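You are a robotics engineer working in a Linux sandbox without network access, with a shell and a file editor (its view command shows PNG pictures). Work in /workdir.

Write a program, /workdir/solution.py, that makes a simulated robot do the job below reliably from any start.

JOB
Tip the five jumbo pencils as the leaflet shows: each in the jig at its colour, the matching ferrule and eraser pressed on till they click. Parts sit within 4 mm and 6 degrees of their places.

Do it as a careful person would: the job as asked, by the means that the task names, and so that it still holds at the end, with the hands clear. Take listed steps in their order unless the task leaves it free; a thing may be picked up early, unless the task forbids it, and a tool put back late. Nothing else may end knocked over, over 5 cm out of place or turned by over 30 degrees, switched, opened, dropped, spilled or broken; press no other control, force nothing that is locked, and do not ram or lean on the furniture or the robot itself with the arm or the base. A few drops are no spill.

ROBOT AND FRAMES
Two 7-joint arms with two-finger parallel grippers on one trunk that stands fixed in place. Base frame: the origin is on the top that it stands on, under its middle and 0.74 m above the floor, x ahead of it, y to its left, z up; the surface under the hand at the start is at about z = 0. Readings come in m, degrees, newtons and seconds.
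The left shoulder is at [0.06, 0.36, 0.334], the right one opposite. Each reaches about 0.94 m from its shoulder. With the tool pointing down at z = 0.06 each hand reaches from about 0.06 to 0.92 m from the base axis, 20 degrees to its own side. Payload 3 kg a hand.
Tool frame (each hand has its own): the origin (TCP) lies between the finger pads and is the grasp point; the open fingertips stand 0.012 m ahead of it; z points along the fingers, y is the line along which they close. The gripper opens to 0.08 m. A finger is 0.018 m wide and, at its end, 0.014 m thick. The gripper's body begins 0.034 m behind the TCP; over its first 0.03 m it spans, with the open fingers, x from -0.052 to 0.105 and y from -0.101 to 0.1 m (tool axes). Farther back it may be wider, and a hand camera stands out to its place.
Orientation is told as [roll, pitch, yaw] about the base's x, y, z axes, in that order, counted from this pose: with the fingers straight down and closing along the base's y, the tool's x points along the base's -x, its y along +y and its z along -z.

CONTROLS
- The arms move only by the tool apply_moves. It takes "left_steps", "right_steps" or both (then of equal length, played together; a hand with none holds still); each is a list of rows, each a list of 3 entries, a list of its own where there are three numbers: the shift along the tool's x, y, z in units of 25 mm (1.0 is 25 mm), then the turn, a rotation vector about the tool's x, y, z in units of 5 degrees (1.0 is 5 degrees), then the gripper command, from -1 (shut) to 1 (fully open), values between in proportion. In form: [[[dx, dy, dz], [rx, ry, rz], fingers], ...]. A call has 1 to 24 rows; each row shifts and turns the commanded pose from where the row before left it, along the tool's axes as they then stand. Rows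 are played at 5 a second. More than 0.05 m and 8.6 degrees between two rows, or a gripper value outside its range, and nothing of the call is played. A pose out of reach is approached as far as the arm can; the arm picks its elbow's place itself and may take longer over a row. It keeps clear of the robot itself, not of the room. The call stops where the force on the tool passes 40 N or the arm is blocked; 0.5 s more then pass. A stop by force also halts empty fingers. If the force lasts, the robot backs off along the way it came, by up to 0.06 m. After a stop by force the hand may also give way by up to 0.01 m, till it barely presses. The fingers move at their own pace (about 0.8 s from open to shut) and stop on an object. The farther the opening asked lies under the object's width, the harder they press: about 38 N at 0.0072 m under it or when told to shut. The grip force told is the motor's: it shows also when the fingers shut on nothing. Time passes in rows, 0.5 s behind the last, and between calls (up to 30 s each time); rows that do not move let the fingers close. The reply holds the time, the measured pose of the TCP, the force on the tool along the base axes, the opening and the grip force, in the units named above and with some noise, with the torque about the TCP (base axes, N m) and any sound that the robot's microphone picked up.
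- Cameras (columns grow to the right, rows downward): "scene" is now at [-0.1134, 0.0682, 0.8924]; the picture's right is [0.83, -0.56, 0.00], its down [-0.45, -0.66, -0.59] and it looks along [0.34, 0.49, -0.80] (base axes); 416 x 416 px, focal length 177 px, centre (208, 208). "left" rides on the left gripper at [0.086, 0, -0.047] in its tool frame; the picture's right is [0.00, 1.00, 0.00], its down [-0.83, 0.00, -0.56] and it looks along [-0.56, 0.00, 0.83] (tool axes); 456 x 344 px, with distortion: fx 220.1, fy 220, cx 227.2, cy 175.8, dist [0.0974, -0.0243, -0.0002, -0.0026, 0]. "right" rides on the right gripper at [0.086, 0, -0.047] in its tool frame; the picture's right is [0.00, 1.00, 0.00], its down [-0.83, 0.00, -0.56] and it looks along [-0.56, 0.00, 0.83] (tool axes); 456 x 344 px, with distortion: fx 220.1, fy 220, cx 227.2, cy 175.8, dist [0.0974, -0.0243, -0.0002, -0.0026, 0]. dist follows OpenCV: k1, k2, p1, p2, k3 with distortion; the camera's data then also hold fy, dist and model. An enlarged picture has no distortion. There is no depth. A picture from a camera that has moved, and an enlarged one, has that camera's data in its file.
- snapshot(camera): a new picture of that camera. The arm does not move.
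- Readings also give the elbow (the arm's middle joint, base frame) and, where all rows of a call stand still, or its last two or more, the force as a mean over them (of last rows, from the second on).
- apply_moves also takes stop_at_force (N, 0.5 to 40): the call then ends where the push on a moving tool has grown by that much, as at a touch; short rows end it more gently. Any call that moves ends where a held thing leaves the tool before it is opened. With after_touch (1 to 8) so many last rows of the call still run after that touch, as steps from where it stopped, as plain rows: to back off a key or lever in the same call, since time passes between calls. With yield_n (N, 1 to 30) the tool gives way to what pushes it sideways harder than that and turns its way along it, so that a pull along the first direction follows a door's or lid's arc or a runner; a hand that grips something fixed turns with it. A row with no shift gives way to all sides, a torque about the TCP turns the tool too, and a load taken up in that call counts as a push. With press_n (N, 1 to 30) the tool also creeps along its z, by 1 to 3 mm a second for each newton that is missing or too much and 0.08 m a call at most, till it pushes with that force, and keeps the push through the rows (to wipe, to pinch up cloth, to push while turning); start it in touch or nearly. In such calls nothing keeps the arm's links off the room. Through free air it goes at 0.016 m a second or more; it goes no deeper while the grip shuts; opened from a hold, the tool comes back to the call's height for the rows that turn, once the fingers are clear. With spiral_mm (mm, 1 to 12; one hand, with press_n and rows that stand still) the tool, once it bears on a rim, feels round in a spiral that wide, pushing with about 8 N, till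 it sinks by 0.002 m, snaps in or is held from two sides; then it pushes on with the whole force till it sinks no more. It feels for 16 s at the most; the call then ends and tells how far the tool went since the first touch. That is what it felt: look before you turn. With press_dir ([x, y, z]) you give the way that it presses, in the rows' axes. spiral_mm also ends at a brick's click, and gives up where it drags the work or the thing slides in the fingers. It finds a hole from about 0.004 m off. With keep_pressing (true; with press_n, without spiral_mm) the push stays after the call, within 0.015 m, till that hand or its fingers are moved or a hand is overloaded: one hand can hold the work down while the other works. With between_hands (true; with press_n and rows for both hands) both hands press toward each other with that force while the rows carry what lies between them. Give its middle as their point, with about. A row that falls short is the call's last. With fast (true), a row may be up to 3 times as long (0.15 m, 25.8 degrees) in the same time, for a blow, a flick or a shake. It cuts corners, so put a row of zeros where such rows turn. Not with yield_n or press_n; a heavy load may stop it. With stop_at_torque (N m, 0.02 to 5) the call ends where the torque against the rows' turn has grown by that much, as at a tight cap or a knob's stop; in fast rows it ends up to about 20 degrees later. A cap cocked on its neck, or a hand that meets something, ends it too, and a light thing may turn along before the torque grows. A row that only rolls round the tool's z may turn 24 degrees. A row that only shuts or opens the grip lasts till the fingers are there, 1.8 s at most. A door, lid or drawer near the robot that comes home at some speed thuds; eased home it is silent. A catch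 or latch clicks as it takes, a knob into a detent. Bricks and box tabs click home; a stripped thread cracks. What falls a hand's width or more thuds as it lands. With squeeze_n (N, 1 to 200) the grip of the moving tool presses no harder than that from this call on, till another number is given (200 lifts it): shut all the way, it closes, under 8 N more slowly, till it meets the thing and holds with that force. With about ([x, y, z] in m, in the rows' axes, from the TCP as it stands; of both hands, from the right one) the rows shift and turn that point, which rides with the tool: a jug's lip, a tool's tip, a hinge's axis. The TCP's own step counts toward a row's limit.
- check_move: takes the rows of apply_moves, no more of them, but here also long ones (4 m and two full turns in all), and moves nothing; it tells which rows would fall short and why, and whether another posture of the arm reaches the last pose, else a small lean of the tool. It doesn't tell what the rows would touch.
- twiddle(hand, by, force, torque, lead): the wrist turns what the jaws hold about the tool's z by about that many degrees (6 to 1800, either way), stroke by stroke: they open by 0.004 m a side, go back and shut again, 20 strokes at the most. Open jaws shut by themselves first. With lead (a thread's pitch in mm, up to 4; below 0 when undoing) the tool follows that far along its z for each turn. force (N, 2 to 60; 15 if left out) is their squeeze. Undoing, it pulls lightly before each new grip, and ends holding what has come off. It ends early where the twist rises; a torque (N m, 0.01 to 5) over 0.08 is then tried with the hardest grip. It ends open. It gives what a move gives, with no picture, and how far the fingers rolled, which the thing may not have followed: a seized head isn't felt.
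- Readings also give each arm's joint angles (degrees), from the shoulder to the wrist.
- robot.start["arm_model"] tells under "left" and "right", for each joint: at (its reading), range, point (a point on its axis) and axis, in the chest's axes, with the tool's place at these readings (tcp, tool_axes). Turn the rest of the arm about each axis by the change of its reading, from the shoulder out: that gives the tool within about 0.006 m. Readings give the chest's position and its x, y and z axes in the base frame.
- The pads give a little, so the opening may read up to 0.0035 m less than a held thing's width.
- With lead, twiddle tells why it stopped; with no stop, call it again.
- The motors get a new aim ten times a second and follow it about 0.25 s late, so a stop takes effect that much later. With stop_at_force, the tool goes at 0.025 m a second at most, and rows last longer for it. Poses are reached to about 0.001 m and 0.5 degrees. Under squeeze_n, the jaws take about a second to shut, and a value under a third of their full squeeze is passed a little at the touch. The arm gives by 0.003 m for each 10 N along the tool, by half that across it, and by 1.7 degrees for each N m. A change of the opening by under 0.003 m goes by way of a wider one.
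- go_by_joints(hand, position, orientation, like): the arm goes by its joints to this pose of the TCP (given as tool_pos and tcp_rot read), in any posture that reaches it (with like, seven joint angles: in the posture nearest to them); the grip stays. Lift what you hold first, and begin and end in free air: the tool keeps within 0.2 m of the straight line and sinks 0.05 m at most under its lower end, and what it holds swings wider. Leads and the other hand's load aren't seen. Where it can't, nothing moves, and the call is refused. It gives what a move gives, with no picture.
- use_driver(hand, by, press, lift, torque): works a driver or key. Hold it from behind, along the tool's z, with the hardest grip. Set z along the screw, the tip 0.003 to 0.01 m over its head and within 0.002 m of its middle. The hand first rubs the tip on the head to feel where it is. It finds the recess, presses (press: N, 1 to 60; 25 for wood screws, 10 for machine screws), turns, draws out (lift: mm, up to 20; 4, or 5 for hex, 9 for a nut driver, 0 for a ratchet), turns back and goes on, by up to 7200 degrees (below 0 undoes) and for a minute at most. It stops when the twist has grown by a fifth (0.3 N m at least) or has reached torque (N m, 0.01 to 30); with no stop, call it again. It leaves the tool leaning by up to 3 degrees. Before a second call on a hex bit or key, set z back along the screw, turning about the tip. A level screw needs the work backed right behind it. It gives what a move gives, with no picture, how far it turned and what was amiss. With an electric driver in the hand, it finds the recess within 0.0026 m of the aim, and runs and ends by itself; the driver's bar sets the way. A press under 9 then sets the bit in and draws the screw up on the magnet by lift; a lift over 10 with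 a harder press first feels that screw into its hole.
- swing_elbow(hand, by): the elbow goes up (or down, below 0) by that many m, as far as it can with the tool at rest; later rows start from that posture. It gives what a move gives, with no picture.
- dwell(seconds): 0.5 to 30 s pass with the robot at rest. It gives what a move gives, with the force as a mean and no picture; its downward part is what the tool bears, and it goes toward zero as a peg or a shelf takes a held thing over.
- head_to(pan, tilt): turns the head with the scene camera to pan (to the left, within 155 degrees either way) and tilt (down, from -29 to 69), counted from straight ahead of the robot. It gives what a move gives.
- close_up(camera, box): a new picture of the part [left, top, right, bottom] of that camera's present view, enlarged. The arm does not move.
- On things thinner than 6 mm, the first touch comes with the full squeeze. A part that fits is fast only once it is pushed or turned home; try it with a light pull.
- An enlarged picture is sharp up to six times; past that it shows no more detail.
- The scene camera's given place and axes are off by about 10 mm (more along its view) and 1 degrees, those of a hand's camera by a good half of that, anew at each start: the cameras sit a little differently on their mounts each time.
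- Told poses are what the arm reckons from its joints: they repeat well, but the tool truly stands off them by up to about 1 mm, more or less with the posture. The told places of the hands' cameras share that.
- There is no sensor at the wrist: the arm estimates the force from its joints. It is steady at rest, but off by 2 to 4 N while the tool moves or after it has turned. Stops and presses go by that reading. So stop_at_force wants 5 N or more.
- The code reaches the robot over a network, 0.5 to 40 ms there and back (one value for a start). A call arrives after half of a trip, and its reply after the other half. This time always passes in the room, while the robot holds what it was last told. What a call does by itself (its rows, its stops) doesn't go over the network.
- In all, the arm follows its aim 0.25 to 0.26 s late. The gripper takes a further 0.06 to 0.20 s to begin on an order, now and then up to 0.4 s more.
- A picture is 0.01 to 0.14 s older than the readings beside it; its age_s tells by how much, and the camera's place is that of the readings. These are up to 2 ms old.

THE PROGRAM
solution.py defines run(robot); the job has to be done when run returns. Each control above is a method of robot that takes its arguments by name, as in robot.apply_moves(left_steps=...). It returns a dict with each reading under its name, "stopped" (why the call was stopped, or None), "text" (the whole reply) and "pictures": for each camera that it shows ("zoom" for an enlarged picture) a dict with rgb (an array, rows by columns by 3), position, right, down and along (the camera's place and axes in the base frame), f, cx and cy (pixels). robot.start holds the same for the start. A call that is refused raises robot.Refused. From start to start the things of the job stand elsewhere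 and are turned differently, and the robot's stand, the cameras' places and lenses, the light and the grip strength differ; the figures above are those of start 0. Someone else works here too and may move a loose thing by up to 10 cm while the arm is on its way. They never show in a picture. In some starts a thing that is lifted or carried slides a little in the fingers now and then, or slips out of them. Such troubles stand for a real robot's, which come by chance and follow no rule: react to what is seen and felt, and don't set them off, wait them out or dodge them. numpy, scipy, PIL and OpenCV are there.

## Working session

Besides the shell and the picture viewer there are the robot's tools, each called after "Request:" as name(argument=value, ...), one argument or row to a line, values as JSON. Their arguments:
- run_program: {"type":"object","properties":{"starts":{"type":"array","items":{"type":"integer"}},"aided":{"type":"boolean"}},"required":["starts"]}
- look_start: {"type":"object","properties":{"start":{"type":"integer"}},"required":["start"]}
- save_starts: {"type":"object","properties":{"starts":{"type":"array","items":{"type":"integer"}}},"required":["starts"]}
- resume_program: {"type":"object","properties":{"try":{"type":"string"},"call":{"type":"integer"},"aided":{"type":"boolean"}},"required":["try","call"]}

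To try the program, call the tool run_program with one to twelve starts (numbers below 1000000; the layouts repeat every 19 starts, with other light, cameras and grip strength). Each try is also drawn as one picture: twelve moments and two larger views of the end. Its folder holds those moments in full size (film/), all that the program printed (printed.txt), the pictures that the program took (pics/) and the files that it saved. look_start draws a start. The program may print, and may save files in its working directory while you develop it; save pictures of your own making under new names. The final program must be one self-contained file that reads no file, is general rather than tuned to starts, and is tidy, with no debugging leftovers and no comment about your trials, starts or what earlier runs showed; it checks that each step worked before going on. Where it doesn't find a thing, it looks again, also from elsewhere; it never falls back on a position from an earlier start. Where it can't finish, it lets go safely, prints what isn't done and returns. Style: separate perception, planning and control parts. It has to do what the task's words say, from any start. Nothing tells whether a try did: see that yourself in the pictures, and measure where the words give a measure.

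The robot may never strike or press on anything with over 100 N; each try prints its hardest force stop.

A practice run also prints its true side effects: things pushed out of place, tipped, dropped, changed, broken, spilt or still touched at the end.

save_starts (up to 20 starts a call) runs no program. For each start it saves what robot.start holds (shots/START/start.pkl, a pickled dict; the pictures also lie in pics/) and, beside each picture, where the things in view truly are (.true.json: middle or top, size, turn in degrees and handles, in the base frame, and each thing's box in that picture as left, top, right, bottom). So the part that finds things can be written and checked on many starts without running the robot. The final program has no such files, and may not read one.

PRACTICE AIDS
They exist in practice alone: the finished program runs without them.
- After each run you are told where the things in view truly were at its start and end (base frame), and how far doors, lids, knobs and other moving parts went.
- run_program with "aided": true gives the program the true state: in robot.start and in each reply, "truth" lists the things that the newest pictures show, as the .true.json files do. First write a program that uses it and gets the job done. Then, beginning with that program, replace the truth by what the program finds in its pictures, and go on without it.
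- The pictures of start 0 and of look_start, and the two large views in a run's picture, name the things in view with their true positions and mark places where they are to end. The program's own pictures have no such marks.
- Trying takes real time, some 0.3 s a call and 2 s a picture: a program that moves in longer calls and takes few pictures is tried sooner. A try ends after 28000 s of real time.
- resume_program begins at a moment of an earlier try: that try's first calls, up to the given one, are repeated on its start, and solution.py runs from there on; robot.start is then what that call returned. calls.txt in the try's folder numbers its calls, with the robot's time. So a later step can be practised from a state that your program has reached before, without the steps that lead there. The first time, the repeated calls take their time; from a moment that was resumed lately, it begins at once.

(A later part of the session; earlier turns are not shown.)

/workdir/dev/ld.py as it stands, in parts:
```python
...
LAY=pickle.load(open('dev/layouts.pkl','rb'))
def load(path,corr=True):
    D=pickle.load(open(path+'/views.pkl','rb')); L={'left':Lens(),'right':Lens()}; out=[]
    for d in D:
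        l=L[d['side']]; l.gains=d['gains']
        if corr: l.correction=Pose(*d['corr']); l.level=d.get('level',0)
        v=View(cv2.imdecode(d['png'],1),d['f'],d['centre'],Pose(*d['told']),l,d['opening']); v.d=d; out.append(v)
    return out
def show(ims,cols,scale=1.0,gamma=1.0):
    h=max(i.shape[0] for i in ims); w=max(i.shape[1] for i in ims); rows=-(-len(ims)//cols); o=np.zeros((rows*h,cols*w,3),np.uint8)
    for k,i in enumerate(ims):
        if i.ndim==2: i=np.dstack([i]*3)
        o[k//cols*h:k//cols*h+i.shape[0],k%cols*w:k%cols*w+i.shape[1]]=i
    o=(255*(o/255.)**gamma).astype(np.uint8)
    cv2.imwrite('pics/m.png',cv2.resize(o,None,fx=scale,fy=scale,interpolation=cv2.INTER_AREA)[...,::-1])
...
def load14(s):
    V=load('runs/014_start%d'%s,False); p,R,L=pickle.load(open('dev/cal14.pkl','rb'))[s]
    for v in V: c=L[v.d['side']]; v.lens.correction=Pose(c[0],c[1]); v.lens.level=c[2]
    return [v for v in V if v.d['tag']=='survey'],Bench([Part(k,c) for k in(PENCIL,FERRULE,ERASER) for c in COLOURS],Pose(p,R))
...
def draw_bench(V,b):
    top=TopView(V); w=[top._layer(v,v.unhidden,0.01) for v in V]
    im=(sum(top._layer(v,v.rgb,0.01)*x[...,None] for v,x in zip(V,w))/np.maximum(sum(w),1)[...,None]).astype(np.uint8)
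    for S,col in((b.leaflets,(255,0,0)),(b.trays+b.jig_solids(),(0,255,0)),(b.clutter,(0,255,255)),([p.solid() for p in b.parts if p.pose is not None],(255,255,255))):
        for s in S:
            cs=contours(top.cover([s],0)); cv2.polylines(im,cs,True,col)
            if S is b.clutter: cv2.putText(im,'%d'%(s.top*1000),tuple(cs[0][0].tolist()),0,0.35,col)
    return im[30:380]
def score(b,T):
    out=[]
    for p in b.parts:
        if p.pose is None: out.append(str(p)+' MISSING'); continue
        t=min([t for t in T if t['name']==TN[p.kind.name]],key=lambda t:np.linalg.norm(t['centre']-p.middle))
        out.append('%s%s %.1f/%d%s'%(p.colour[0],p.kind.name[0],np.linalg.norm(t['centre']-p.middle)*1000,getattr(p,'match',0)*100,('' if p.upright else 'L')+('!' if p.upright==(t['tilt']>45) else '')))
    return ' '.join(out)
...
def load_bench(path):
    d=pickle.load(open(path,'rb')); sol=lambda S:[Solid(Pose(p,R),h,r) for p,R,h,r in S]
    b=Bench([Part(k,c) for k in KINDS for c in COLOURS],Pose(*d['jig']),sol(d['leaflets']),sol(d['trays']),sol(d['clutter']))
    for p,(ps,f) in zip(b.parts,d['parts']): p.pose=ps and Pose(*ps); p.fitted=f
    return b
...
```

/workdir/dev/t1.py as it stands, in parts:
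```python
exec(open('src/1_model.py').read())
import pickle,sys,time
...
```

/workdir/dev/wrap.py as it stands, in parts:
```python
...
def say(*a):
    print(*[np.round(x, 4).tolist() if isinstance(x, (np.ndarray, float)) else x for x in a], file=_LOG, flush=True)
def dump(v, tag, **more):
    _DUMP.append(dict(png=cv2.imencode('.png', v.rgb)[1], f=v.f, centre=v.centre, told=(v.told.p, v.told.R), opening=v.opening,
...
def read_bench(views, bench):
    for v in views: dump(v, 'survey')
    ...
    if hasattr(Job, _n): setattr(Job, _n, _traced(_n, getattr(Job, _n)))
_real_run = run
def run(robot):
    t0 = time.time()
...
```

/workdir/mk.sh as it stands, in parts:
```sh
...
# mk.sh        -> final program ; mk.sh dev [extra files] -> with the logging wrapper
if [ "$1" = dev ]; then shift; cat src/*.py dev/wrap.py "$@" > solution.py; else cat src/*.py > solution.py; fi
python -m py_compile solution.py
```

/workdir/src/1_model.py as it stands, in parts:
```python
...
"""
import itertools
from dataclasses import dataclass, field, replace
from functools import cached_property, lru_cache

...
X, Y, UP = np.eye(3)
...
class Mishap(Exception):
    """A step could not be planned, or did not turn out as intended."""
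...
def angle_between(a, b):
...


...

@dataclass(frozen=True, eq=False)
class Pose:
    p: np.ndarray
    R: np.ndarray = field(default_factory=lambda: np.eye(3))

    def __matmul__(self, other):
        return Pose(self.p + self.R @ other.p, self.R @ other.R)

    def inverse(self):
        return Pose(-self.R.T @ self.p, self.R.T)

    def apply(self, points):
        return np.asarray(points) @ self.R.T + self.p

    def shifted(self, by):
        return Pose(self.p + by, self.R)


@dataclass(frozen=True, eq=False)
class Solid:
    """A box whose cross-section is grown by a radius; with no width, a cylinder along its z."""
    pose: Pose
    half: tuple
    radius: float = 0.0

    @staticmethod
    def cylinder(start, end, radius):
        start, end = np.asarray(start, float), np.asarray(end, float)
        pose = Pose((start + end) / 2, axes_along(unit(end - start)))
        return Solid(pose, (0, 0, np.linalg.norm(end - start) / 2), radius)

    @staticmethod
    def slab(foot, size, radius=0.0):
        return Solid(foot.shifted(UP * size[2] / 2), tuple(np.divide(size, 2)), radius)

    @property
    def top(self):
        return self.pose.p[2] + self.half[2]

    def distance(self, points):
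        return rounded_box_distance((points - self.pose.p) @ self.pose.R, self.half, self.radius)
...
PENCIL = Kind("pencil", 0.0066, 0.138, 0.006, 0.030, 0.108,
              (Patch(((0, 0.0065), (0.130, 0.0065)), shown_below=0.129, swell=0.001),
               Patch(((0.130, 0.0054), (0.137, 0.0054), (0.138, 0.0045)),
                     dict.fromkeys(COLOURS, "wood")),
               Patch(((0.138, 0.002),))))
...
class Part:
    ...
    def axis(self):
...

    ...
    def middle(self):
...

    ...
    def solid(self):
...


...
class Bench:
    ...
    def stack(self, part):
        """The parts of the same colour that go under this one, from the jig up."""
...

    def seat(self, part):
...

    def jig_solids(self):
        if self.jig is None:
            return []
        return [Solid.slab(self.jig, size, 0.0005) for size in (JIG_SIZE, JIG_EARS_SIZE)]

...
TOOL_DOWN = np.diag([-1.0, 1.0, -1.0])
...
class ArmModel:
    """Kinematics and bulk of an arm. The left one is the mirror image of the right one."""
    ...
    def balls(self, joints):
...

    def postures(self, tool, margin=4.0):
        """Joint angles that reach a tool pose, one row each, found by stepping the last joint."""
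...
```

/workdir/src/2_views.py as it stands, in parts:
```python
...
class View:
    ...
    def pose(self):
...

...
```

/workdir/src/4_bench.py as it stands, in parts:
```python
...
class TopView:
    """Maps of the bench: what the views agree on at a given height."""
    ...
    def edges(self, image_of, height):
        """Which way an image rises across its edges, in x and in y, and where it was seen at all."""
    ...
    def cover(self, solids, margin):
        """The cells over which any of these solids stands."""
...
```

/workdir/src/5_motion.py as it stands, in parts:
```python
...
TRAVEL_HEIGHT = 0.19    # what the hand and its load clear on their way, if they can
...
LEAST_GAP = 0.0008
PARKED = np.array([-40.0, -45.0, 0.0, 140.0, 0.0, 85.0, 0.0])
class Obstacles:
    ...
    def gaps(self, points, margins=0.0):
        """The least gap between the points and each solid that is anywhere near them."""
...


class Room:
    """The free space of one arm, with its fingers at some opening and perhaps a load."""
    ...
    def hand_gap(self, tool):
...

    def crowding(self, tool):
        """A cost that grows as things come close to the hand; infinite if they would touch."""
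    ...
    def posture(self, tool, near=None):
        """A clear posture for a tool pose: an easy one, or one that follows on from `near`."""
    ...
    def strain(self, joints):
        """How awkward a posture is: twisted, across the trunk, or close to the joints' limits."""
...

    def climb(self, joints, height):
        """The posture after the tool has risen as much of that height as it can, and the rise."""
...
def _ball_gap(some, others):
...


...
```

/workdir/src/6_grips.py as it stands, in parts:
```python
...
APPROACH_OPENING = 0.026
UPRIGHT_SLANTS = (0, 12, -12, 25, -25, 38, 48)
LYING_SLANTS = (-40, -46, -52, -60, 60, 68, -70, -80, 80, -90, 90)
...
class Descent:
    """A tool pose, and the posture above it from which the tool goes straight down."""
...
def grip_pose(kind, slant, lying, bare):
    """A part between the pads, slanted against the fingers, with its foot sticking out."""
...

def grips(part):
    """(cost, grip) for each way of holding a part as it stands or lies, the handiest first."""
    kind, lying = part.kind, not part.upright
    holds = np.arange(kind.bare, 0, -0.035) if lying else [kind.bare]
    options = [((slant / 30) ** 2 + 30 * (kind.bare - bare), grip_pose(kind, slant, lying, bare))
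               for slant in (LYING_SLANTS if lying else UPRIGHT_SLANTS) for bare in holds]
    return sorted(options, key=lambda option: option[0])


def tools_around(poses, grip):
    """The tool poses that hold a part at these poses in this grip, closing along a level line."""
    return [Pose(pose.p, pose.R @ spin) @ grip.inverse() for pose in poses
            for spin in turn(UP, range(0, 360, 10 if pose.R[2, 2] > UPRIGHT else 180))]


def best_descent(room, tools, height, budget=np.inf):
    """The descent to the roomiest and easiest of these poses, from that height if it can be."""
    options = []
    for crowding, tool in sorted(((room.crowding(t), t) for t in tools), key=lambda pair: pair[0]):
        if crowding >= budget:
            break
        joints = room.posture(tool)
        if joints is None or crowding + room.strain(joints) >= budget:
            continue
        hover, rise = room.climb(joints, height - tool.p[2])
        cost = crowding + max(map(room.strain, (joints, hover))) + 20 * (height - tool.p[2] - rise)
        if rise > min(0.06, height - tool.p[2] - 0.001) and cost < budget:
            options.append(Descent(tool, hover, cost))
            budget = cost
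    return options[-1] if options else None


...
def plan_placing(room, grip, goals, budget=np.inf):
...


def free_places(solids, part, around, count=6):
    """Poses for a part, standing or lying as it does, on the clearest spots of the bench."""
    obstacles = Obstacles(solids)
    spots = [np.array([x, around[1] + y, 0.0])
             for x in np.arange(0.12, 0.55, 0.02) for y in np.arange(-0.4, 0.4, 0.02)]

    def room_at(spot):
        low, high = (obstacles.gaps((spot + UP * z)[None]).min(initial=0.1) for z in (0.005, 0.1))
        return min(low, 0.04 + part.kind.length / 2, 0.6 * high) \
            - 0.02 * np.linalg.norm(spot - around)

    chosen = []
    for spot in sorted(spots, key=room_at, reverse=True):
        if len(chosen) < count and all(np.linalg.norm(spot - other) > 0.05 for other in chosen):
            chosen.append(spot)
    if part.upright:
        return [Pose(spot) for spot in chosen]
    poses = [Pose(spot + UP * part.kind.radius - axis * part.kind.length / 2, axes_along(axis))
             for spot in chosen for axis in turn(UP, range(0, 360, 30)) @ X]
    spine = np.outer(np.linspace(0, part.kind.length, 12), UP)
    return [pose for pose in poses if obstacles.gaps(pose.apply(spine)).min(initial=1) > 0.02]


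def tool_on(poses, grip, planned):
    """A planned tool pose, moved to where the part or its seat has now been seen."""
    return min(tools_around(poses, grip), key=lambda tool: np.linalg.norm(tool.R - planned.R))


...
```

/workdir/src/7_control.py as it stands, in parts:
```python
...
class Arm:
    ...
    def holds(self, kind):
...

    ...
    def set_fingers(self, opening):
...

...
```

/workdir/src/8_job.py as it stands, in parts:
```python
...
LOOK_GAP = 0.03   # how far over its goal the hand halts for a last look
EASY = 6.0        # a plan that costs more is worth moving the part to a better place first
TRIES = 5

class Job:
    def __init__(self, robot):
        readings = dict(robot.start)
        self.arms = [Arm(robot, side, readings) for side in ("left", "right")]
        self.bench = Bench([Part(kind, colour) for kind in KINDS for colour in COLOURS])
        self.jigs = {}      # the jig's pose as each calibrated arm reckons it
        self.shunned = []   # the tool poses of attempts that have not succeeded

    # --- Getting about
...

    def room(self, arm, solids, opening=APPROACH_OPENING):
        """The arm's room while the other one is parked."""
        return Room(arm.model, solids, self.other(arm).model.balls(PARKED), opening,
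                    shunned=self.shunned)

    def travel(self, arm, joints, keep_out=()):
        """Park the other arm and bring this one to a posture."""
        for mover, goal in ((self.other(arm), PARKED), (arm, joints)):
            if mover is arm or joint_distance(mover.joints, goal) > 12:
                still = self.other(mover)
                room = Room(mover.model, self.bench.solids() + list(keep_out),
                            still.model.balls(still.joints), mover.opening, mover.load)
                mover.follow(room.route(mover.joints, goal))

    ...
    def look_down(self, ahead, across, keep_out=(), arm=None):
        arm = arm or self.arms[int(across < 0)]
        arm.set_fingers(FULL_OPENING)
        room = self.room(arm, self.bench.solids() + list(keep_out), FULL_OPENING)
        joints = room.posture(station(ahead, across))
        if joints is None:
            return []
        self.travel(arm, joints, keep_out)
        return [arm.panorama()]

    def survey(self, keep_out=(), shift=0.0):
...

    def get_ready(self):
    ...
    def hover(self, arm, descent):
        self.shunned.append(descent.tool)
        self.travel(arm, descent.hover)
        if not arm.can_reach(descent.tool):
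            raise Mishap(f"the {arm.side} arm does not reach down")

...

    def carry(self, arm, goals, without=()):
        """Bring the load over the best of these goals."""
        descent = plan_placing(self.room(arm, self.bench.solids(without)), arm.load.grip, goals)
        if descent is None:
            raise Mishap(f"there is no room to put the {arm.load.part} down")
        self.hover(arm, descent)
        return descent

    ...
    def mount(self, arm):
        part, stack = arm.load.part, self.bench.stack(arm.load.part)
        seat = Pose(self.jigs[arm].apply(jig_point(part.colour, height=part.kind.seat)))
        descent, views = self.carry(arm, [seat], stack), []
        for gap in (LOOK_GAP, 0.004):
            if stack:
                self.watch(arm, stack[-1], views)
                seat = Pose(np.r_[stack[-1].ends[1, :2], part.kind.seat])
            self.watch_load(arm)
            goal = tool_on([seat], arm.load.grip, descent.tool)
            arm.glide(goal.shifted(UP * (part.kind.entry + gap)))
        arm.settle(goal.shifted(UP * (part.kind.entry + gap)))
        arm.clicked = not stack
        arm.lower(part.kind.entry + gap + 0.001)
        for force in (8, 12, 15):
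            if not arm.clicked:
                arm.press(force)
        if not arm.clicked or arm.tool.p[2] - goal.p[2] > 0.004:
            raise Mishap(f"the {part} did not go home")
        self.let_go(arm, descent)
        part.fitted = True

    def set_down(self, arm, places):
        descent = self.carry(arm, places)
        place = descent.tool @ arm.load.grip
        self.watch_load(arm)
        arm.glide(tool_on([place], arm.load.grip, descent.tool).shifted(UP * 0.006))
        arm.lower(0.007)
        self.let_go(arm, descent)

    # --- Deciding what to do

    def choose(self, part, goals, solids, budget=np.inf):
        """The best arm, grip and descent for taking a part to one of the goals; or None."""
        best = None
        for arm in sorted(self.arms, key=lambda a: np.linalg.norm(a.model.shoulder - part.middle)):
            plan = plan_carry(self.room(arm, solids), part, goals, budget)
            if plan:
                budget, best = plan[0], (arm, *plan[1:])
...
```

```bash
cd /workdir && python - <<'E'
p='src/6_grips.py'; s=open(p).read()
a=s.index('def grips(part)'); b=s.index('def tools_around')
s=s[:a]+'''def grips(part):
    """The ways of holding a part as it stands or lies."""
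    kind, lying = part.kind, not part.upright
    return [grip_pose(kind, slant, lying, bare)
            for bare in (np.arange(kind.bare, 0, -0.04) if lying else [kind.bare])
            for slant in (LYING_SLANTS if lying else UPRIGHT_SLANTS)]


'''+s[b:]
a=s.index('def best_descent'); b=s.index('def free_places'); c=s.index('def tool_on')
s=s[:a]+s[c:]+'''

def best_descent(room, poses, grip, budget=np.inf):
    """The roomiest and easiest descent to a part at one of these poses; None if over budget."""
    options = [(room.crowding(tool) + (angle_between(tool.R[:, 2], -UP) / 45) ** 2, tool)
               for tool in tools_around(poses, grip)]
    best = None
    for cost, tool in sorted(options, key=lambda option: option[0]):
        joints = room.posture(tool) if cost < budget else None
        if joints is None or cost + room.strain(joints) >= budget:
            continue
        wanted = TRAVEL_HEIGHT + np.linalg.norm(grip.p) - tool.p[2]
        hover, rise = room.climb(joints, wanted)
        cost += max(room.strain(joints), room.strain(hover)) + 20 * (wanted - rise)
        if rise >= min(0.06, wanted) and cost < budget:
            best, budget = Descent(tool, hover, cost), cost
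    return best


'''+s[b:c]+'''@dataclass
class Move:
    """A part to pick, by which arm and how, and where to leave it (None for its seat)."""
    part: Part
    side: str
    grip: Pose
    descent: Descent
    place: Pose = None


class Planner:
    """Decides which part is to go where next."""

    EASY = 7.0   # where a move costs more, other moves that may ease it come first

    def __init__(self, bench, models):
        self.bench = bench
        self.models = models
        self.shunned = []   # the tool poses of attempts that have not succeeded
        self._shifts = Counter()
        self._reachable = set()

    def room(self, side, solids, opening=APPROACH_OPENING):
        """An arm's room while the other one is parked."""
        other = next(model for name, model in self.models.items() if name != side)
        return Room(self.models[side], solids, other.balls(PARKED), opening, shunned=self.shunned)

    def next_move(self, due):
        """A move that seats one of the parts that are due, or that makes way for that."""
        move = next(filter(None, self._moves(due)), None)
        if move is None:
            raise Mishap(f"there is no way to grip the {due[0]}")
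        self._shifts[move.part] += move.place is not None
        return move

    def places(self, part, solids):
        return free_places(solids + self.bench.seated_solids(), part, self.bench.jig.p)

    def _moves(self, due):
        tips = [p for p in self.bench.loose_parts() if p.kind is not PENCIL]
        if due[0].kind is PENCIL:
            yield from (self._aside(tip, self.EASY) for tip in tips if self._gets_cornered(tip))
        neighbours = sorted((np.linalg.norm(tip.middle - part.middle), index)
                            for index, tip in enumerate(tips) for part in due if tip not in due)
        for budget in (self.EASY, 1.5 * self.EASY, np.inf):
            for part in due:
                yield self._carry(part, None, self.bench.solids([part]), budget)
            for part in due + [tips[index] for distance, index in neighbours if distance < 0.05]:
                yield self._aside(part, budget - 2)

    def _carry(self, part, place, solids, budget):
        goal, best = place or self.bench.seat(part), None
        for side in sorted(self.models, key=lambda s: -self.models[s].side * part.middle[1]):
            room = self.room(side, solids)
            for grip in grips(part):
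                pick = best_descent(room, part.poses, grip, budget)
                put = pick and best_descent(room, [goal], grip, budget - pick.cost)
                if put:
                    best, budget = Move(part, side, grip, pick, place), pick.cost + put.cost - 0.1
                    best.cost = budget
        return best

    def _later_solids(self, part):
        """What will stand around a tip once the pencils are in the jig."""
        pencils = [p for p in self.bench.parts if p.kind is PENCIL]
        if part.kind is PENCIL:
            return self.bench.solids([part])
        return self.bench.solids([part, *pencils]) + self.bench.seated_solids()

    def _gets_cornered(self, tip):
        if tip.pose not in self._reachable \\
                and self._carry(tip, None, self._later_solids(tip), self.EASY):
            self._reachable.add(tip.pose)
        return tip.pose not in self._reachable

    def _aside(self, part, budget):
        """A move to a free place from which the part is easy to seat."""
        solids = self.bench.solids([part])
        if self._shifts[part] >= 3 or not any(
                best_descent(self.room(side, solids), part.poses, grip, budget)
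                for side in self.models for grip in grips(part)):
            return None
        for place in self.places(part, solids):
            if self._carry(replace(part, pose=place), None, self._later_solids(part), self.EASY - 1):
                move = self._carry(part, place, solids, budget)
                if move:
                    return move
        return None
'''
open(p,'w').write(s)

p='src/1_model.py'; s=open(p).read()
s=s.replace("import itertools\n","import itertools\nfrom collections import Counter\n")
s=s.replace('''    def jig_solids(self):''','''    def loose_parts(self):
        return [part for part in self.parts if part.pose is not None and not part.fitted]

    def seated_solids(self):
        """The pencils as they will stand in the jig."""
        return [replace(p, pose=self.seat(p)).solid() for p in self.parts if p.kind is PENCIL]

    def jig_solids(self):''')
open(p,'w').write(s)

p='src/8_job.py'; s=open(p).read()
a=s.index('    def room(self'); b=s.index('    def travel')
s=s[:a]+s[b:]
s=s.replace("self.room(arm, ","self.planner.room(arm.side, ").replace("self.shunned.","self.planner.shunned.")
s=s.replace('''        self.shunned = []   # the tool poses of attempts that have not succeeded
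''','''        self.planner = Planner(self.bench, {arm.side: arm.model for arm in self.arms})
''')
s=s.replace("EASY = 6.0        # a plan that costs more is worth moving the part to a better place first\n","")
s=s.replace('''    def carry(self, arm, goals, without=()):''','''    def carry(self, arm, goals):''')
s=s.replace('''plan_placing(self.planner.room(arm.side, self.bench.solids(without)), arm.load.grip, goals)''','''best_descent(self.planner.room(arm.side, self.bench.solids()), goals, arm.load.grip)''')
s=s.replace("self.carry(arm, [seat], stack)","self.carry(arm, [seat])")
a=s.index('    # --- Deciding what to do')
s=s[:a]+'''    # --- The steps of the leaflet

    def carry_out(self, move):
        arm = next(arm for arm in self.arms if arm.side == move.side)
        self.pick(move.part, arm, move.grip, move.descent)
        if move.place is None:
            self.mount(arm)
        else:
            self.set_down(arm, [move.place])

    def recover(self):
        """Empty and raise the hands, and take a fresh look at the bench."""
        for arm in self.arms:
            if arm.load is None or not arm.holds(arm.load.part.kind):
                arm.load = None
                arm.set_fingers(APPROACH_OPENING)
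            arm.rise(0.31)
        for arm in self.arms:
            if arm.load is not None:
                upright = replace(arm.load.part, pose=Pose(np.zeros(3)))
                self.set_down(arm, self.planner.places(upright, self.bench.solids()))
        read_bench(self.survey(), self.bench)

    def assemble(self):
        setbacks = Counter()
        while True:
            ready = [part for part in self.bench.parts if not part.fitted and setbacks[part] < TRIES
                     and all(under.fitted for under in self.bench.stack(part))]
            if not ready:
                return
            due = sorted((part for part in ready if part.kind is ready[0].kind), key=setbacks.__getitem__)
            part = due[0]
            try:
                if all(part.pose is None for part in due):
                    raise Mishap(f"the {part} has not been found")
                move = self.planner.next_move([part for part in due if part.pose is not None])
                part = move.part
                self.carry_out(move)
            except Mishap as mishap:
                print(f"Setback: {mishap}")
                setbacks[part] += 1
                if sum(setbacks.values()) > 3:
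                    raise
                self.recover()


def run(robot):
    job = Job(robot)
    job.get_ready()
    job.assemble()
    job.travel(job.arms[0], PARKED)
    print("left:", [str(part) for part in job.bench.parts if not part.fitted])
'''
open(p,'w').write(s)
p='dev/wrap.py'; s=open(p).read()
s=s.replace('''_real_run = run
''','''_next_move = Planner.next_move
def _nm(self, due):
    t = time.process_time(); m = _next_move(self, due)
    say('PLAN', m.part, m.side, 'cost %.1f' % m.descent.cost, 'place', m.place and m.place.p, 'cpu %.1f' % (time.process_time() - t))
    return m
Planner.next_move = _nm
_real_run = run
''')
open(p,'w').write(s)
E
cat > dev/t8.py <<'E'
exec(open('dev/ld.py').read())
import os
st=pickle.load(open(glob.glob('shots/*/start.pkl')[0],'rb'))
M={s:ArmModel(st['arm_model'][s],st['chest position']) for s in('left','right')}
def yp(t):
    e=Rotation.from_matrix(t.R@TOOL_DOWN).as_euler('xyz',degrees=True); return '%d/%d'%(round(e[2]),round(e[1]))
for s in sys.argv[1:]:
    if s.isdigit():
        f='dev/bench%s.pkl'%s
        if not os.path.exists(f):
            V,b=load14(int(s)); t=time.time(); read_bench(V,b); print(s,round(time.time()-t),score(b,LAY[int(s)%19]))
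            sol=lambda S:[(s.pose.p,s.pose.R,s.half,s.radius) for s in S]; pr=lambda p:p and (p.p,p.R)
            pickle.dump(dict(jig=pr(b.jig),parts=[(pr(p.pose),p.fitted) for p in b.parts],leaflets=sol(b.leaflets),trays=sol(b.trays),clutter=sol(b.clutter)),open(f,'wb'))
    else: f=s
    b=load_bench(f); P=Planner(b,M); out=[]; t0=time.time()
    while b.loose_parts():
        L=b.loose_parts(); due=[p for p in L if p.kind is L[0].kind]
        try: m=P.next_move(due)
        except Mishap as e: out.append('FAIL '+str(e)); m=None; p=due[0]
        else:
            p=m.part; out.append('%s%s:%s %s %.1f%s'%(p.colour[0],p.kind.name[0],m.side[0].upper(),yp(m.descent.tool),m.cost,'' if m.place is None else '->ASIDE%s'%m.place.p[:2].round(2)))
        if m and m.place is not None: p.pose=m.place
        else: p.pose=b.seat(p); p.fitted=True
    print(s,'%ds'%(time.time()-t0),', '.join(out),flush=True)
E
(python dev/t8.py 23 24 27 32 34 > /tmp/b.txt 2>&1 &  python dev/t8.py 19 20 21 22 > /tmp/a.txt 2>&1; wait; cat /tmp/a.txt /tmp/b.txt)
```

```text
19 22 rp 2.5/0 yp 1.8/0 gp 2.3/0 bp 2.0/0 pp 1.7/0 rf 1.5/0 yf 1.5/0 gf 1.6/0 bf 1.7/0 pf 1.8/0L re 1.7/0 ye 2.0/0 ge 1.4/0 be 1.5/0 pe 2.2/0
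19 134s rf:R -90/-12 1.9->ASIDE[0.4  0.37], pf:L 88/0 6.9->ASIDE[0.4  0.58], rp:L 20/12 1.6, yp:L 140/25 3.0, gp:L -30/25 2.7, bp:L 160/38 3.1, pp:L 90/25 2.9, rf:L 20/0 5.6, yf:L -160/-12 5.1, gf:L -10/38 5.7, bf:R 130/-25 4.8, pf:L -120/-30 4.8, ye:L -10/12 5.3, be:R -80/-12 3.2, pe:R 180/-12 2.3, re:L 80/-25 14.6, FAIL there is no way to grip the green eraser
20 22 rp 1.5/0 yp 2.4/0 gp 2.0/0 bp 1.8/0 pp 2.2/0 rf 1.7/0 yf 1.0/0 gf 0.9/0 bf 1.8/0 pf 1.3/0 re 1.4/0 ye 0.9/0L ge 1.5/0 be 1.3/0 pe 0.9/0
20 71s ye:L -93/19 5.3->ASIDE[ 0.39 -0.  ], rp:R -170/-12 0.6, yp:R 160/-12 0.7, gp:R 160/0 0.4, bp:R -20/0 0.7, pp:R 10/12 0.7, rf:L -140/12 5.7, yf:L -80/12 1.8, gf:L 110/0 1.5, bf:L -100/12 2.0, pf:L -110/0 4.7, re:R 140/-12 2.1, ge:L -100/-12 2.2, be:L 180/-12 1.7, pe:L 90/25 3.0, ye:R 0/20 7.9
21 21 rp 1.0/0 yp 1.0/0 gp 1.3/0 bp 0.7/0 pp 1.3/0 rf 1.1/0 yf 1.5/0 gf 1.7/0 bf 226.2/0 pf 1.4/0 re 1.8/0 ye 1.5/0 ge 1.7/0 be 1.5/0 pe 1.7/0
21 43s pe:R 180/0 1.2->ASIDE[0.16 0.06], rp:R 160/-12 0.9, yp:R 170/-25 4.2, gp:R 10/0 0.6, bp:R 150/-12 1.2, pp:R 20/12 0.9, rf:L -100/-12 2.8, yf:L 180/-12 2.5, gf:L -130/0 5.4, bf:L -90/-25 5.3, pf:R 10/-12 4.7, ye:R -30/0 3.4, ge:L 30/25 3.8, be:R 180/-25 4.9, re:R 20/-12 9.9, pe:R -140/12 10.1
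22 21 rp 1.8/0 yp 2.1/0 gp 1.5/0 bp 1.8/0 pp 1.5/0 rf 0.9/0 yf 0.4/0 gf 1.4/0 bf 0.4/0 pf 1.7/0 re 1.0/0 ye 1.5/0 ge 1.3/0 be 1.3/0 pe 1.2/0
22 46s be:R 0/-12 2.2->ASIDE[0.2  0.11], rp:R 0/12 0.7, yp:R 150/-25 2.5, gp:R 140/-12 0.2, bp:R 170/0 0.8, pp:R 30/0 0.4, rf:L -110/-12 3.2, yf:R 90/-12 2.4, gf:L -30/12 1.6, bf:L 90/25 3.0, pf:L -70/38 5.6, re:R 60/12 1.8, ye:L -10/25 3.4, ge:R -150/0 2.1, be:R 140/12 2.5, pe:L 150/-12 2.9
23 22 rp 2.1/0 yp 0.9/0 gp 2.1/0 bp 0.8/0 pp 1.5/0 rf 1.8/0 yf 1.8/0 gf 2.1/0 bf 1.2/0 pf 1.2/0 re 0.8/0 ye 0.8/0 ge 1.3/0 be 1.5/0 pe 1.5/0
23 50s rp:R 10/12 0.7, yp:R -110/0 1.0, gp:R 20/12 0.6, bp:R -120/12 1.5, pp:L -50/38 2.0, rf:L -160/0 5.2, yf:L 90/25 3.1, gf:L -100/-12 2.7, bf:L 10/25 4.4, pf:L -100/0 4.3, re:L -10/-12 3.5, ye:L 90/-12 1.9, ge:L 120/0 1.8, be:R 70/12 2.4, pe:L -120/-12 4.0
24 21 rp 1.3/0 yp 1.6/0 gp 1.6/0 bp 1.5/0 pp 1.4/0 rf 0.7/0 yf 1.0/0 gf 0.9/0L bf 0.5/0 pf 0.4/0 re 1.2/0 ye 0.3/0 ge 0.5/0 be 0.5/0 pe 0.7/0
24 51s gf:L 98/9 1.8->ASIDE[0.2  0.06], pf:L -20/0 5.4->ASIDE[0.4  0.01], rp:R 20/12 0.6, yp:R -10/0 0.9, gp:R 170/0 0.3, bp:R 20/12 1.1, pp:R -30/12 1.0, rf:L 160/12 2.8, yf:L 20/0 1.5, gf:R 120/30 6.3, bf:L 110/-25 3.2, pf:L 130/-12 6.8, re:L 40/0 5.0, ye:L -120/0 1.8, ge:L -130/12 2.6, be:L -150/48 5.4, pe:L -120/-25 4.2
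27 21 rp 1.3/0 yp 1.4/0 gp 1.6/0 bp 1.3/0 pp 1.6/0 rf 1.4/0 yf 1.1/0 gf 1.5/0 bf 1.0/0 pf 1.2/0 re 1.9/0 ye 1.6/0 ge 1.0/0 be 1.5/0 pe 1.3/0
27 57s rp:R 20/12 0.6, yp:R -140/12 0.9, gp:L -20/12 0.5, bp:L -10/12 1.9, pp:L -40/12 0.9, rf:L 0/0 1.8, yf:L 0/-12 2.6, gf:L -10/0 5.2, bf:L 100/12 2.4, pf:L 140/12 5.4, re:L 0/0 1.9, ye:L 110/-12 1.8, ge:R 70/0 4.7, be:L 130/12 3.7, FAIL there is no way to grip the purple eraser
32 22 rp 1.4/0 yp 1.2/0 gp 0.9/0 bp 1.0/0 pp 1.0/0 rf 1.5/0 yf 1.6/0 gf 1.4/0L bf 1.5/0 pf 1.2/0 re 1.5/0 ye 1.3/0 ge 1.5/0 be 1.3/0 pe 1.0/0
32 38s rp:R 30/12 0.7, yp:R 80/-25 2.2, gp:R -20/12 0.4, bp:R 170/-25 3.7, pp:R 160/-12 1.1, rf:L 80/12 4.3, yf:L -70/12 3.3, bf:L 150/0 2.4, pf:L 0/0 2.5, FAIL there is no way to grip the green ferrule, re:R 50/-12 2.0, ye:L -100/-25 4.4, ge:L 90/-12 6.0, be:L 150/-12 1.9, pe:L -140/0 3.6
34 22 rp 0.9/0 yp 1.5/0 gp 1.0/0 bp 1.9/0 pp 0.7/0 rf 1.5/0 yf 2.0/0 gf 1.3/0L bf 1.5/0 pf 1.7/0 re 0.9/0 ye 1.2/0 ge 1.1/0 be 0.9/0 pe 1.1/0
34 35s rp:R -170/-12 0.9, yp:R -110/0 2.8, gp:R 70/0 0.6, bp:R -10/12 3.3, pp:R 0/12 1.4, rf:L 160/-25 3.7, yf:L 100/25 5.1, bf:L 150/0 5.1, pf:L 130/-25 4.3, FAIL there is no way to grip the green ferrule, re:L 170/-25 2.1, ye:R -50/12 2.1, ge:L 150/-12 5.5, be:R 10/12 1.6, FAIL there is no way to grip the purple eraser
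```

```bash
cd /workdir && cat > dev/t9.py <<'E'
exec(open('dev/ld.py').read())
st=pickle.load(open(glob.glob('shots/*/start.pkl')[0],'rb'))
M={s:ArmModel(st['arm_model'][s],st['chest position']) for s in('left','right')}
print(M['left'].limits.tolist())
def yp(t):
    e=Rotation.from_matrix(t.R@TOOL_DOWN).as_euler('xyz',degrees=True); return '%d/%d'%(round(e[2]),round(e[1]))
def why(room,q):
    centres, radii = room.model.balls(q); hand = room.model.tool(q).apply(room._points[::2]), room._margins[::2]
    trunk, wrist = room.model.TRUNK, room.model.WRIST; limb = centres[trunk.stop:], radii[trunk.stop:]
    return np.array([room._obstacles.gaps(*limb).min(initial=(limb[0][:, 2] - limb[1]).min())-0.012,_ball_gap(hand, (centres[:wrist.start], radii[:wrist.start]))-0.015,_ball_gap((centres[wrist], radii[wrist]), (centres[trunk], radii[trunk]))-0.02,_ball_gap(hand, room._other_arm)-0.02, _ball_gap(limb, room._other_arm)-0.02])
for a in sys.argv[1:]:
    s,n=a.split(':'); b=load_bench('dev/bench%s.pkl'%s if s.isdigit() else s); P=Planner(b,M); p=next(p for p in b.parts if p.colour[0]+p.kind.name[0]==n)
    print(a,p.middle.round(3),p.axis.round(2),'jig',b.jig.p.round(3),'near',[(str(o),round(float(np.linalg.norm((o.middle-p.middle)[:2])),3)) for o in b.parts if o is not p and o.pose is not None and np.linalg.norm((o.middle-p.middle)[:2])<0.07])
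    for side in M:
        room=P.room(side,b.solids([p])); T=[t for g in grips(p) for t in tools_around(p.poses,g)]
        G=[room.hand_gap(t) for t in T]; ok=[t for t,g in zip(T,G) if g>LEAST_GAP]
        print('  ',side,'hand ok',len(ok),'of',len(T),'best gaps',[(yp(T[i]),round(G[i]*1000,1)) for i in np.argsort(G)[::-1][:4]])
        R=[]
        for t in ok:
            Q=room.model.postures(t,7.0)
            if len(Q):
                Q=Q[np.argsort(room.strain(Q))[:40:4]]; W=[why(room,q) for q in Q]; i=np.argmax([min(w.min(),0.001) for w in W]); R.append((min(W[i].min(),0.001)-1e-4*room.strain(Q[i]),yp(t),Q[i].round(),(W[i]*1000).round(),room.strain(Q[i]).round(1),round(room.climb(Q[i],0.19)[1],2)))
        print('     ik',len(R))
        for r in sorted(R,key=lambda r:-r[0])[:3]: print('      ',*r[1:])
E
python dev/t9.py 19:ge 27:pe 32:gf 34:gf 34:pe
```

```text
[[-164.0, 164.0], [-99.0, 99.0], [-164.0, 164.0], [6.0, 174.0], [-164.0, 164.0], [-33.0, 179.0], [-209.0, 119.0]]
19:ge [0.224 0.454 0.01 ] [ 0. -0.  1.] jig [ 0.304  0.471 -0.   ] near []
   left hand ok 197 of 252 best gaps [('-150/48', np.float64(13.3)), ('170/48', np.float64(13.3)), ('-160/48', np.float64(13.3)), ('-140/48', np.float64(13.3))]
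     ik 141
       70/38 [-26.  12. -12. 166.  34.  41.  -2.] [ 39.  67.  61. 665. 470.] 1.6 0.0
       80/38 [-13.  13. -25. 167.  46.  43.  -5.] [ 43.  60.  38. 666. 465.] 1.9 0.0
       90/38 [ 15.  21. -52. 166.  63.  52. -11.] [ 50.  43.  11. 667. 448.] 2.5 0.0
   right hand ok 197 of 252 best gaps [('-150/48', np.float64(13.3)), ('170/48', np.float64(13.3)), ('-160/48', np.float64(13.3)), ('-140/48', np.float64(13.3))]
     ik 36
       -70/25 [  49.   83.   50.   57.  -50.   38. -200.] [ 53.  63. 507.  -4.  -4.] 2.5 0.0
       -70/38 [  42.   88.   56.   65.  -58.   24. -200.] [ 15.  64. 482.  -5.  31.] 3.2 0.0
       100/-25 [ 53.  78.  40.  60. -44.  32.  -8.] [ 58.  75. 506. -12.  -5.] 0.8 0.0
27:pe [ 0.156 -0.444  0.01 ] [0. 0. 1.] jig [ 0.306 -0.129 -0.   ] near []
   left hand ok 131 of 252 best gaps [('-150/48', np.float64(13.1)), ('170/48', np.float64(13.1)), ('-160/48', np.float64(13.1)), ('120/48', np.float64(13.1))]
     ik 59
       60/48 [54. 72. 40. 77. 23.  8. 97.] [ 24.  59. 450. -60. -56.] 0.6 0.0
       -80/-12 [ 57.  82.  53.  55. -65.  55.  25.] [ 60.  56. 507. -44. -62.] 1.6 0.0
       -90/-12 [ 57.  81.  51.  55. -61.  53.  13.] [ 57.  70. 508. -56. -63.] 1.5 0.0
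   right hand ok 131 of 252 best gaps [('-150/48', np.float64(13.1)), ('170/48', np.float64(13.1)), ('-160/48', np.float64(13.1)), ('120/48', np.float64(13.1))]
     ik 30
       120/-12 [ 117.  -21. -148.  167.  136.   -8.   73.] [ -3.  -0.  26. 618. 491.] 17.0 0.0
       110/-12 [-66.  22.  27. 164. 150.  -8.  61.] [ -5.  -9.  24. 629. 492.] 4.7 0.0
       170/-12 [ -16.   22.  -25.  164. -155.   -7.  -56.] [ -5. -11.  24. 593. 478.] 5.3 0.0
32:gf [ 0.322 -0.138  0.006] [-0.39  0.92 -0.  ] jig [ 0.306  0.02  -0.   ] near [('purple ferrule', 0.049)]
   left hand ok 0 of 44 best gaps [('113/0', np.float64(0.8)), ('-67/0', np.float64(0.8)), ('113/10', np.float64(0.6)), ('-67/-10', np.float64(-0.1))]
     ik 0
   right hand ok 0 of 44 best gaps [('113/0', np.float64(0.8)), ('-67/0', np.float64(0.8)), ('113/10', np.float64(0.6)), ('-67/-10', np.float64(-0.1))]
     ik 0
34:gf [ 0.253 -0.143  0.006] [-0.09  1.   -0.01] jig [ 0.256  0.02  -0.   ] near []
   left hand ok 0 of 44 best gaps [('95/21', np.float64(-0.6)), ('-85/43', np.float64(-1.0)), ('-85/-1', np.float64(-1.3)), ('95/1', np.float64(-1.3))]
     ik 0
   right hand ok 0 of 44 best gaps [('95/21', np.float64(-0.6)), ('-85/43', np.float64(-1.0)), ('-85/-1', np.float64(-1.3)), ('95/1', np.float64(-1.3))]
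     ik 0
34:pe [ 0.191 -0.316  0.01 ] [0. 0. 1.] jig [ 0.256  0.02  -0.   ] near []
   left hand ok 0 of 252 best gaps [('60/48', np.float64(-1.8)), ('80/12', np.float64(-2.0)), ('-10/-25', np.float64(-2.2)), ('70/48', np.float64(-2.6))]
     ik 0
   right hand ok 0 of 252 best gaps [('60/48', np.float64(-1.8)), ('80/12', np.float64(-2.0)), ('-10/-25', np.float64(-2.2)), ('70/48', np.float64(-2.6))]
     ik 0
```

```bash
cd /workdir && cat > dev/t5.py <<'E'
exec(open('dev/ld.py').read())
ims=[]
for r in sys.argv[1:]:
    V=[v for v in load('runs/'+r) if v.d['tag']=='survey'][:9]; b=load_bench('runs/%s/bench1.pkl'%r); top=TopView(V)
    H=np.arange(0.01,0.15,0.006); t=time.time()
    E=[np.hypot(*top.edges(brightness,h)[:2]) for h in H]; print(time.time()-t)
    print('      ',' '.join('%3d'%(h*1000) for h in H))
    for c in b.clutter:
        m=top.cover([c],0); print(c.pose.p[:2].round(2),(np.array(c.half)*2000).round()); print('      ',' '.join('%3d'%(100*np.sort(e[m])[-12]) for e in E))
    ims.append(draw_bench(V,b))
show(ims,2,1,0.8)
E
rm -f pics/m.png; python dev/t5.py 015_start22 015_start23
```

```text
3.4107017517089844
        10  16  22  28  34  40  46  52  58  64  69  76  82  88  94  99 106 112 118 124 130 136 142 148
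[0.72 0.35] [ 8. 12. 42.]
        35   0   0   0   0   0   0   0   0   0   0   0   0   0   0   0   0   0   0   0   0   0   0   0
[ 0.39 -0.32] [20. 14. 62.]
        66  62  57  51  49  58  54  38  34  47  50  51  53  53  55  54  51  49  46  40  41  39  36  30
[ 0.39 -0.38] [22. 14. 62.]
        75  74  71  68  65  70  70  60  51  49  40  37  35  34  34  34  37  35  28  25  25  25  27  33
[ 0.4  -0.65] [54. 70. 82.]
        82  82  82  81  79  81  81  82  84  89  89  89  89  89  90  90  90  90  89  89  89  88  78  56
[ 0.33 -0.51] [116.  90. 142.]
        84  77  74  74  78  79  77  75  77  77  75  74  74  75  73  72  74  78  83  84  88  85  74  83
[ 0.28 -0.62] [44. 30. 62.]
        89  89  85  80  80  75  73  77  77  81  81  81  81  81  82  81  81  82  82  82  82  85  88  89
[ 0.27 -0.35] [110.  50. 112.]
        81  81  76  62  54  47  55  75  72  57  61  67  65  63  54  45  45  50  49  49  49  48  47  46
3.397599935531616
        10  16  22  28  34  40  46  52  58  64  69  76  82  88  94  99 106 112 118 124 130 136 142 148
[ 0.39 -0.47] [20. 14. 62.]
        70  67  65  65  54  75  63  37  32  33  33  37  36  40  42  42  46  51  52  49  48  46  41  35
[ 0.39 -0.53] [24. 14. 62.]
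        73  70  69  70  62  78  68  53  43  44  39  33  30  29  32  36  35  33  30  30  27  24  23  21
[ 0.4  -0.81] [ 72.  64. 112.]
        76  76  77  77  88  89  89  90  90  89  89  89  89  89  89  89  89  89  90  90  90  90  88  86
[ 0.33 -0.66] [114.  90. 142.]
        79  72  69  77  80  81  78  75  73  73  72  66  64  63  64  69  81  83  84  86  88  88  88  87
[ 0.28 -0.78] [ 40.  30. 102.]
        88  89  86  79  73  69  68  72  61  59  77  80  80  80  80  80  80  80  80  80  80  80  80  77
[ 0.27 -0.5 ] [114.  50. 112.]
        82  81  77  67  49  45  51  80  68  54  58  62  63  63  64  53  44  41  45  44  42  44  43  40
[ 0.27 -0.84] [ 16. 104.  52.]
        79  77  75  75  79  81  82  83  82  83  81  83  82  83  82  83  83  82  84  81  83  80  71   0
```

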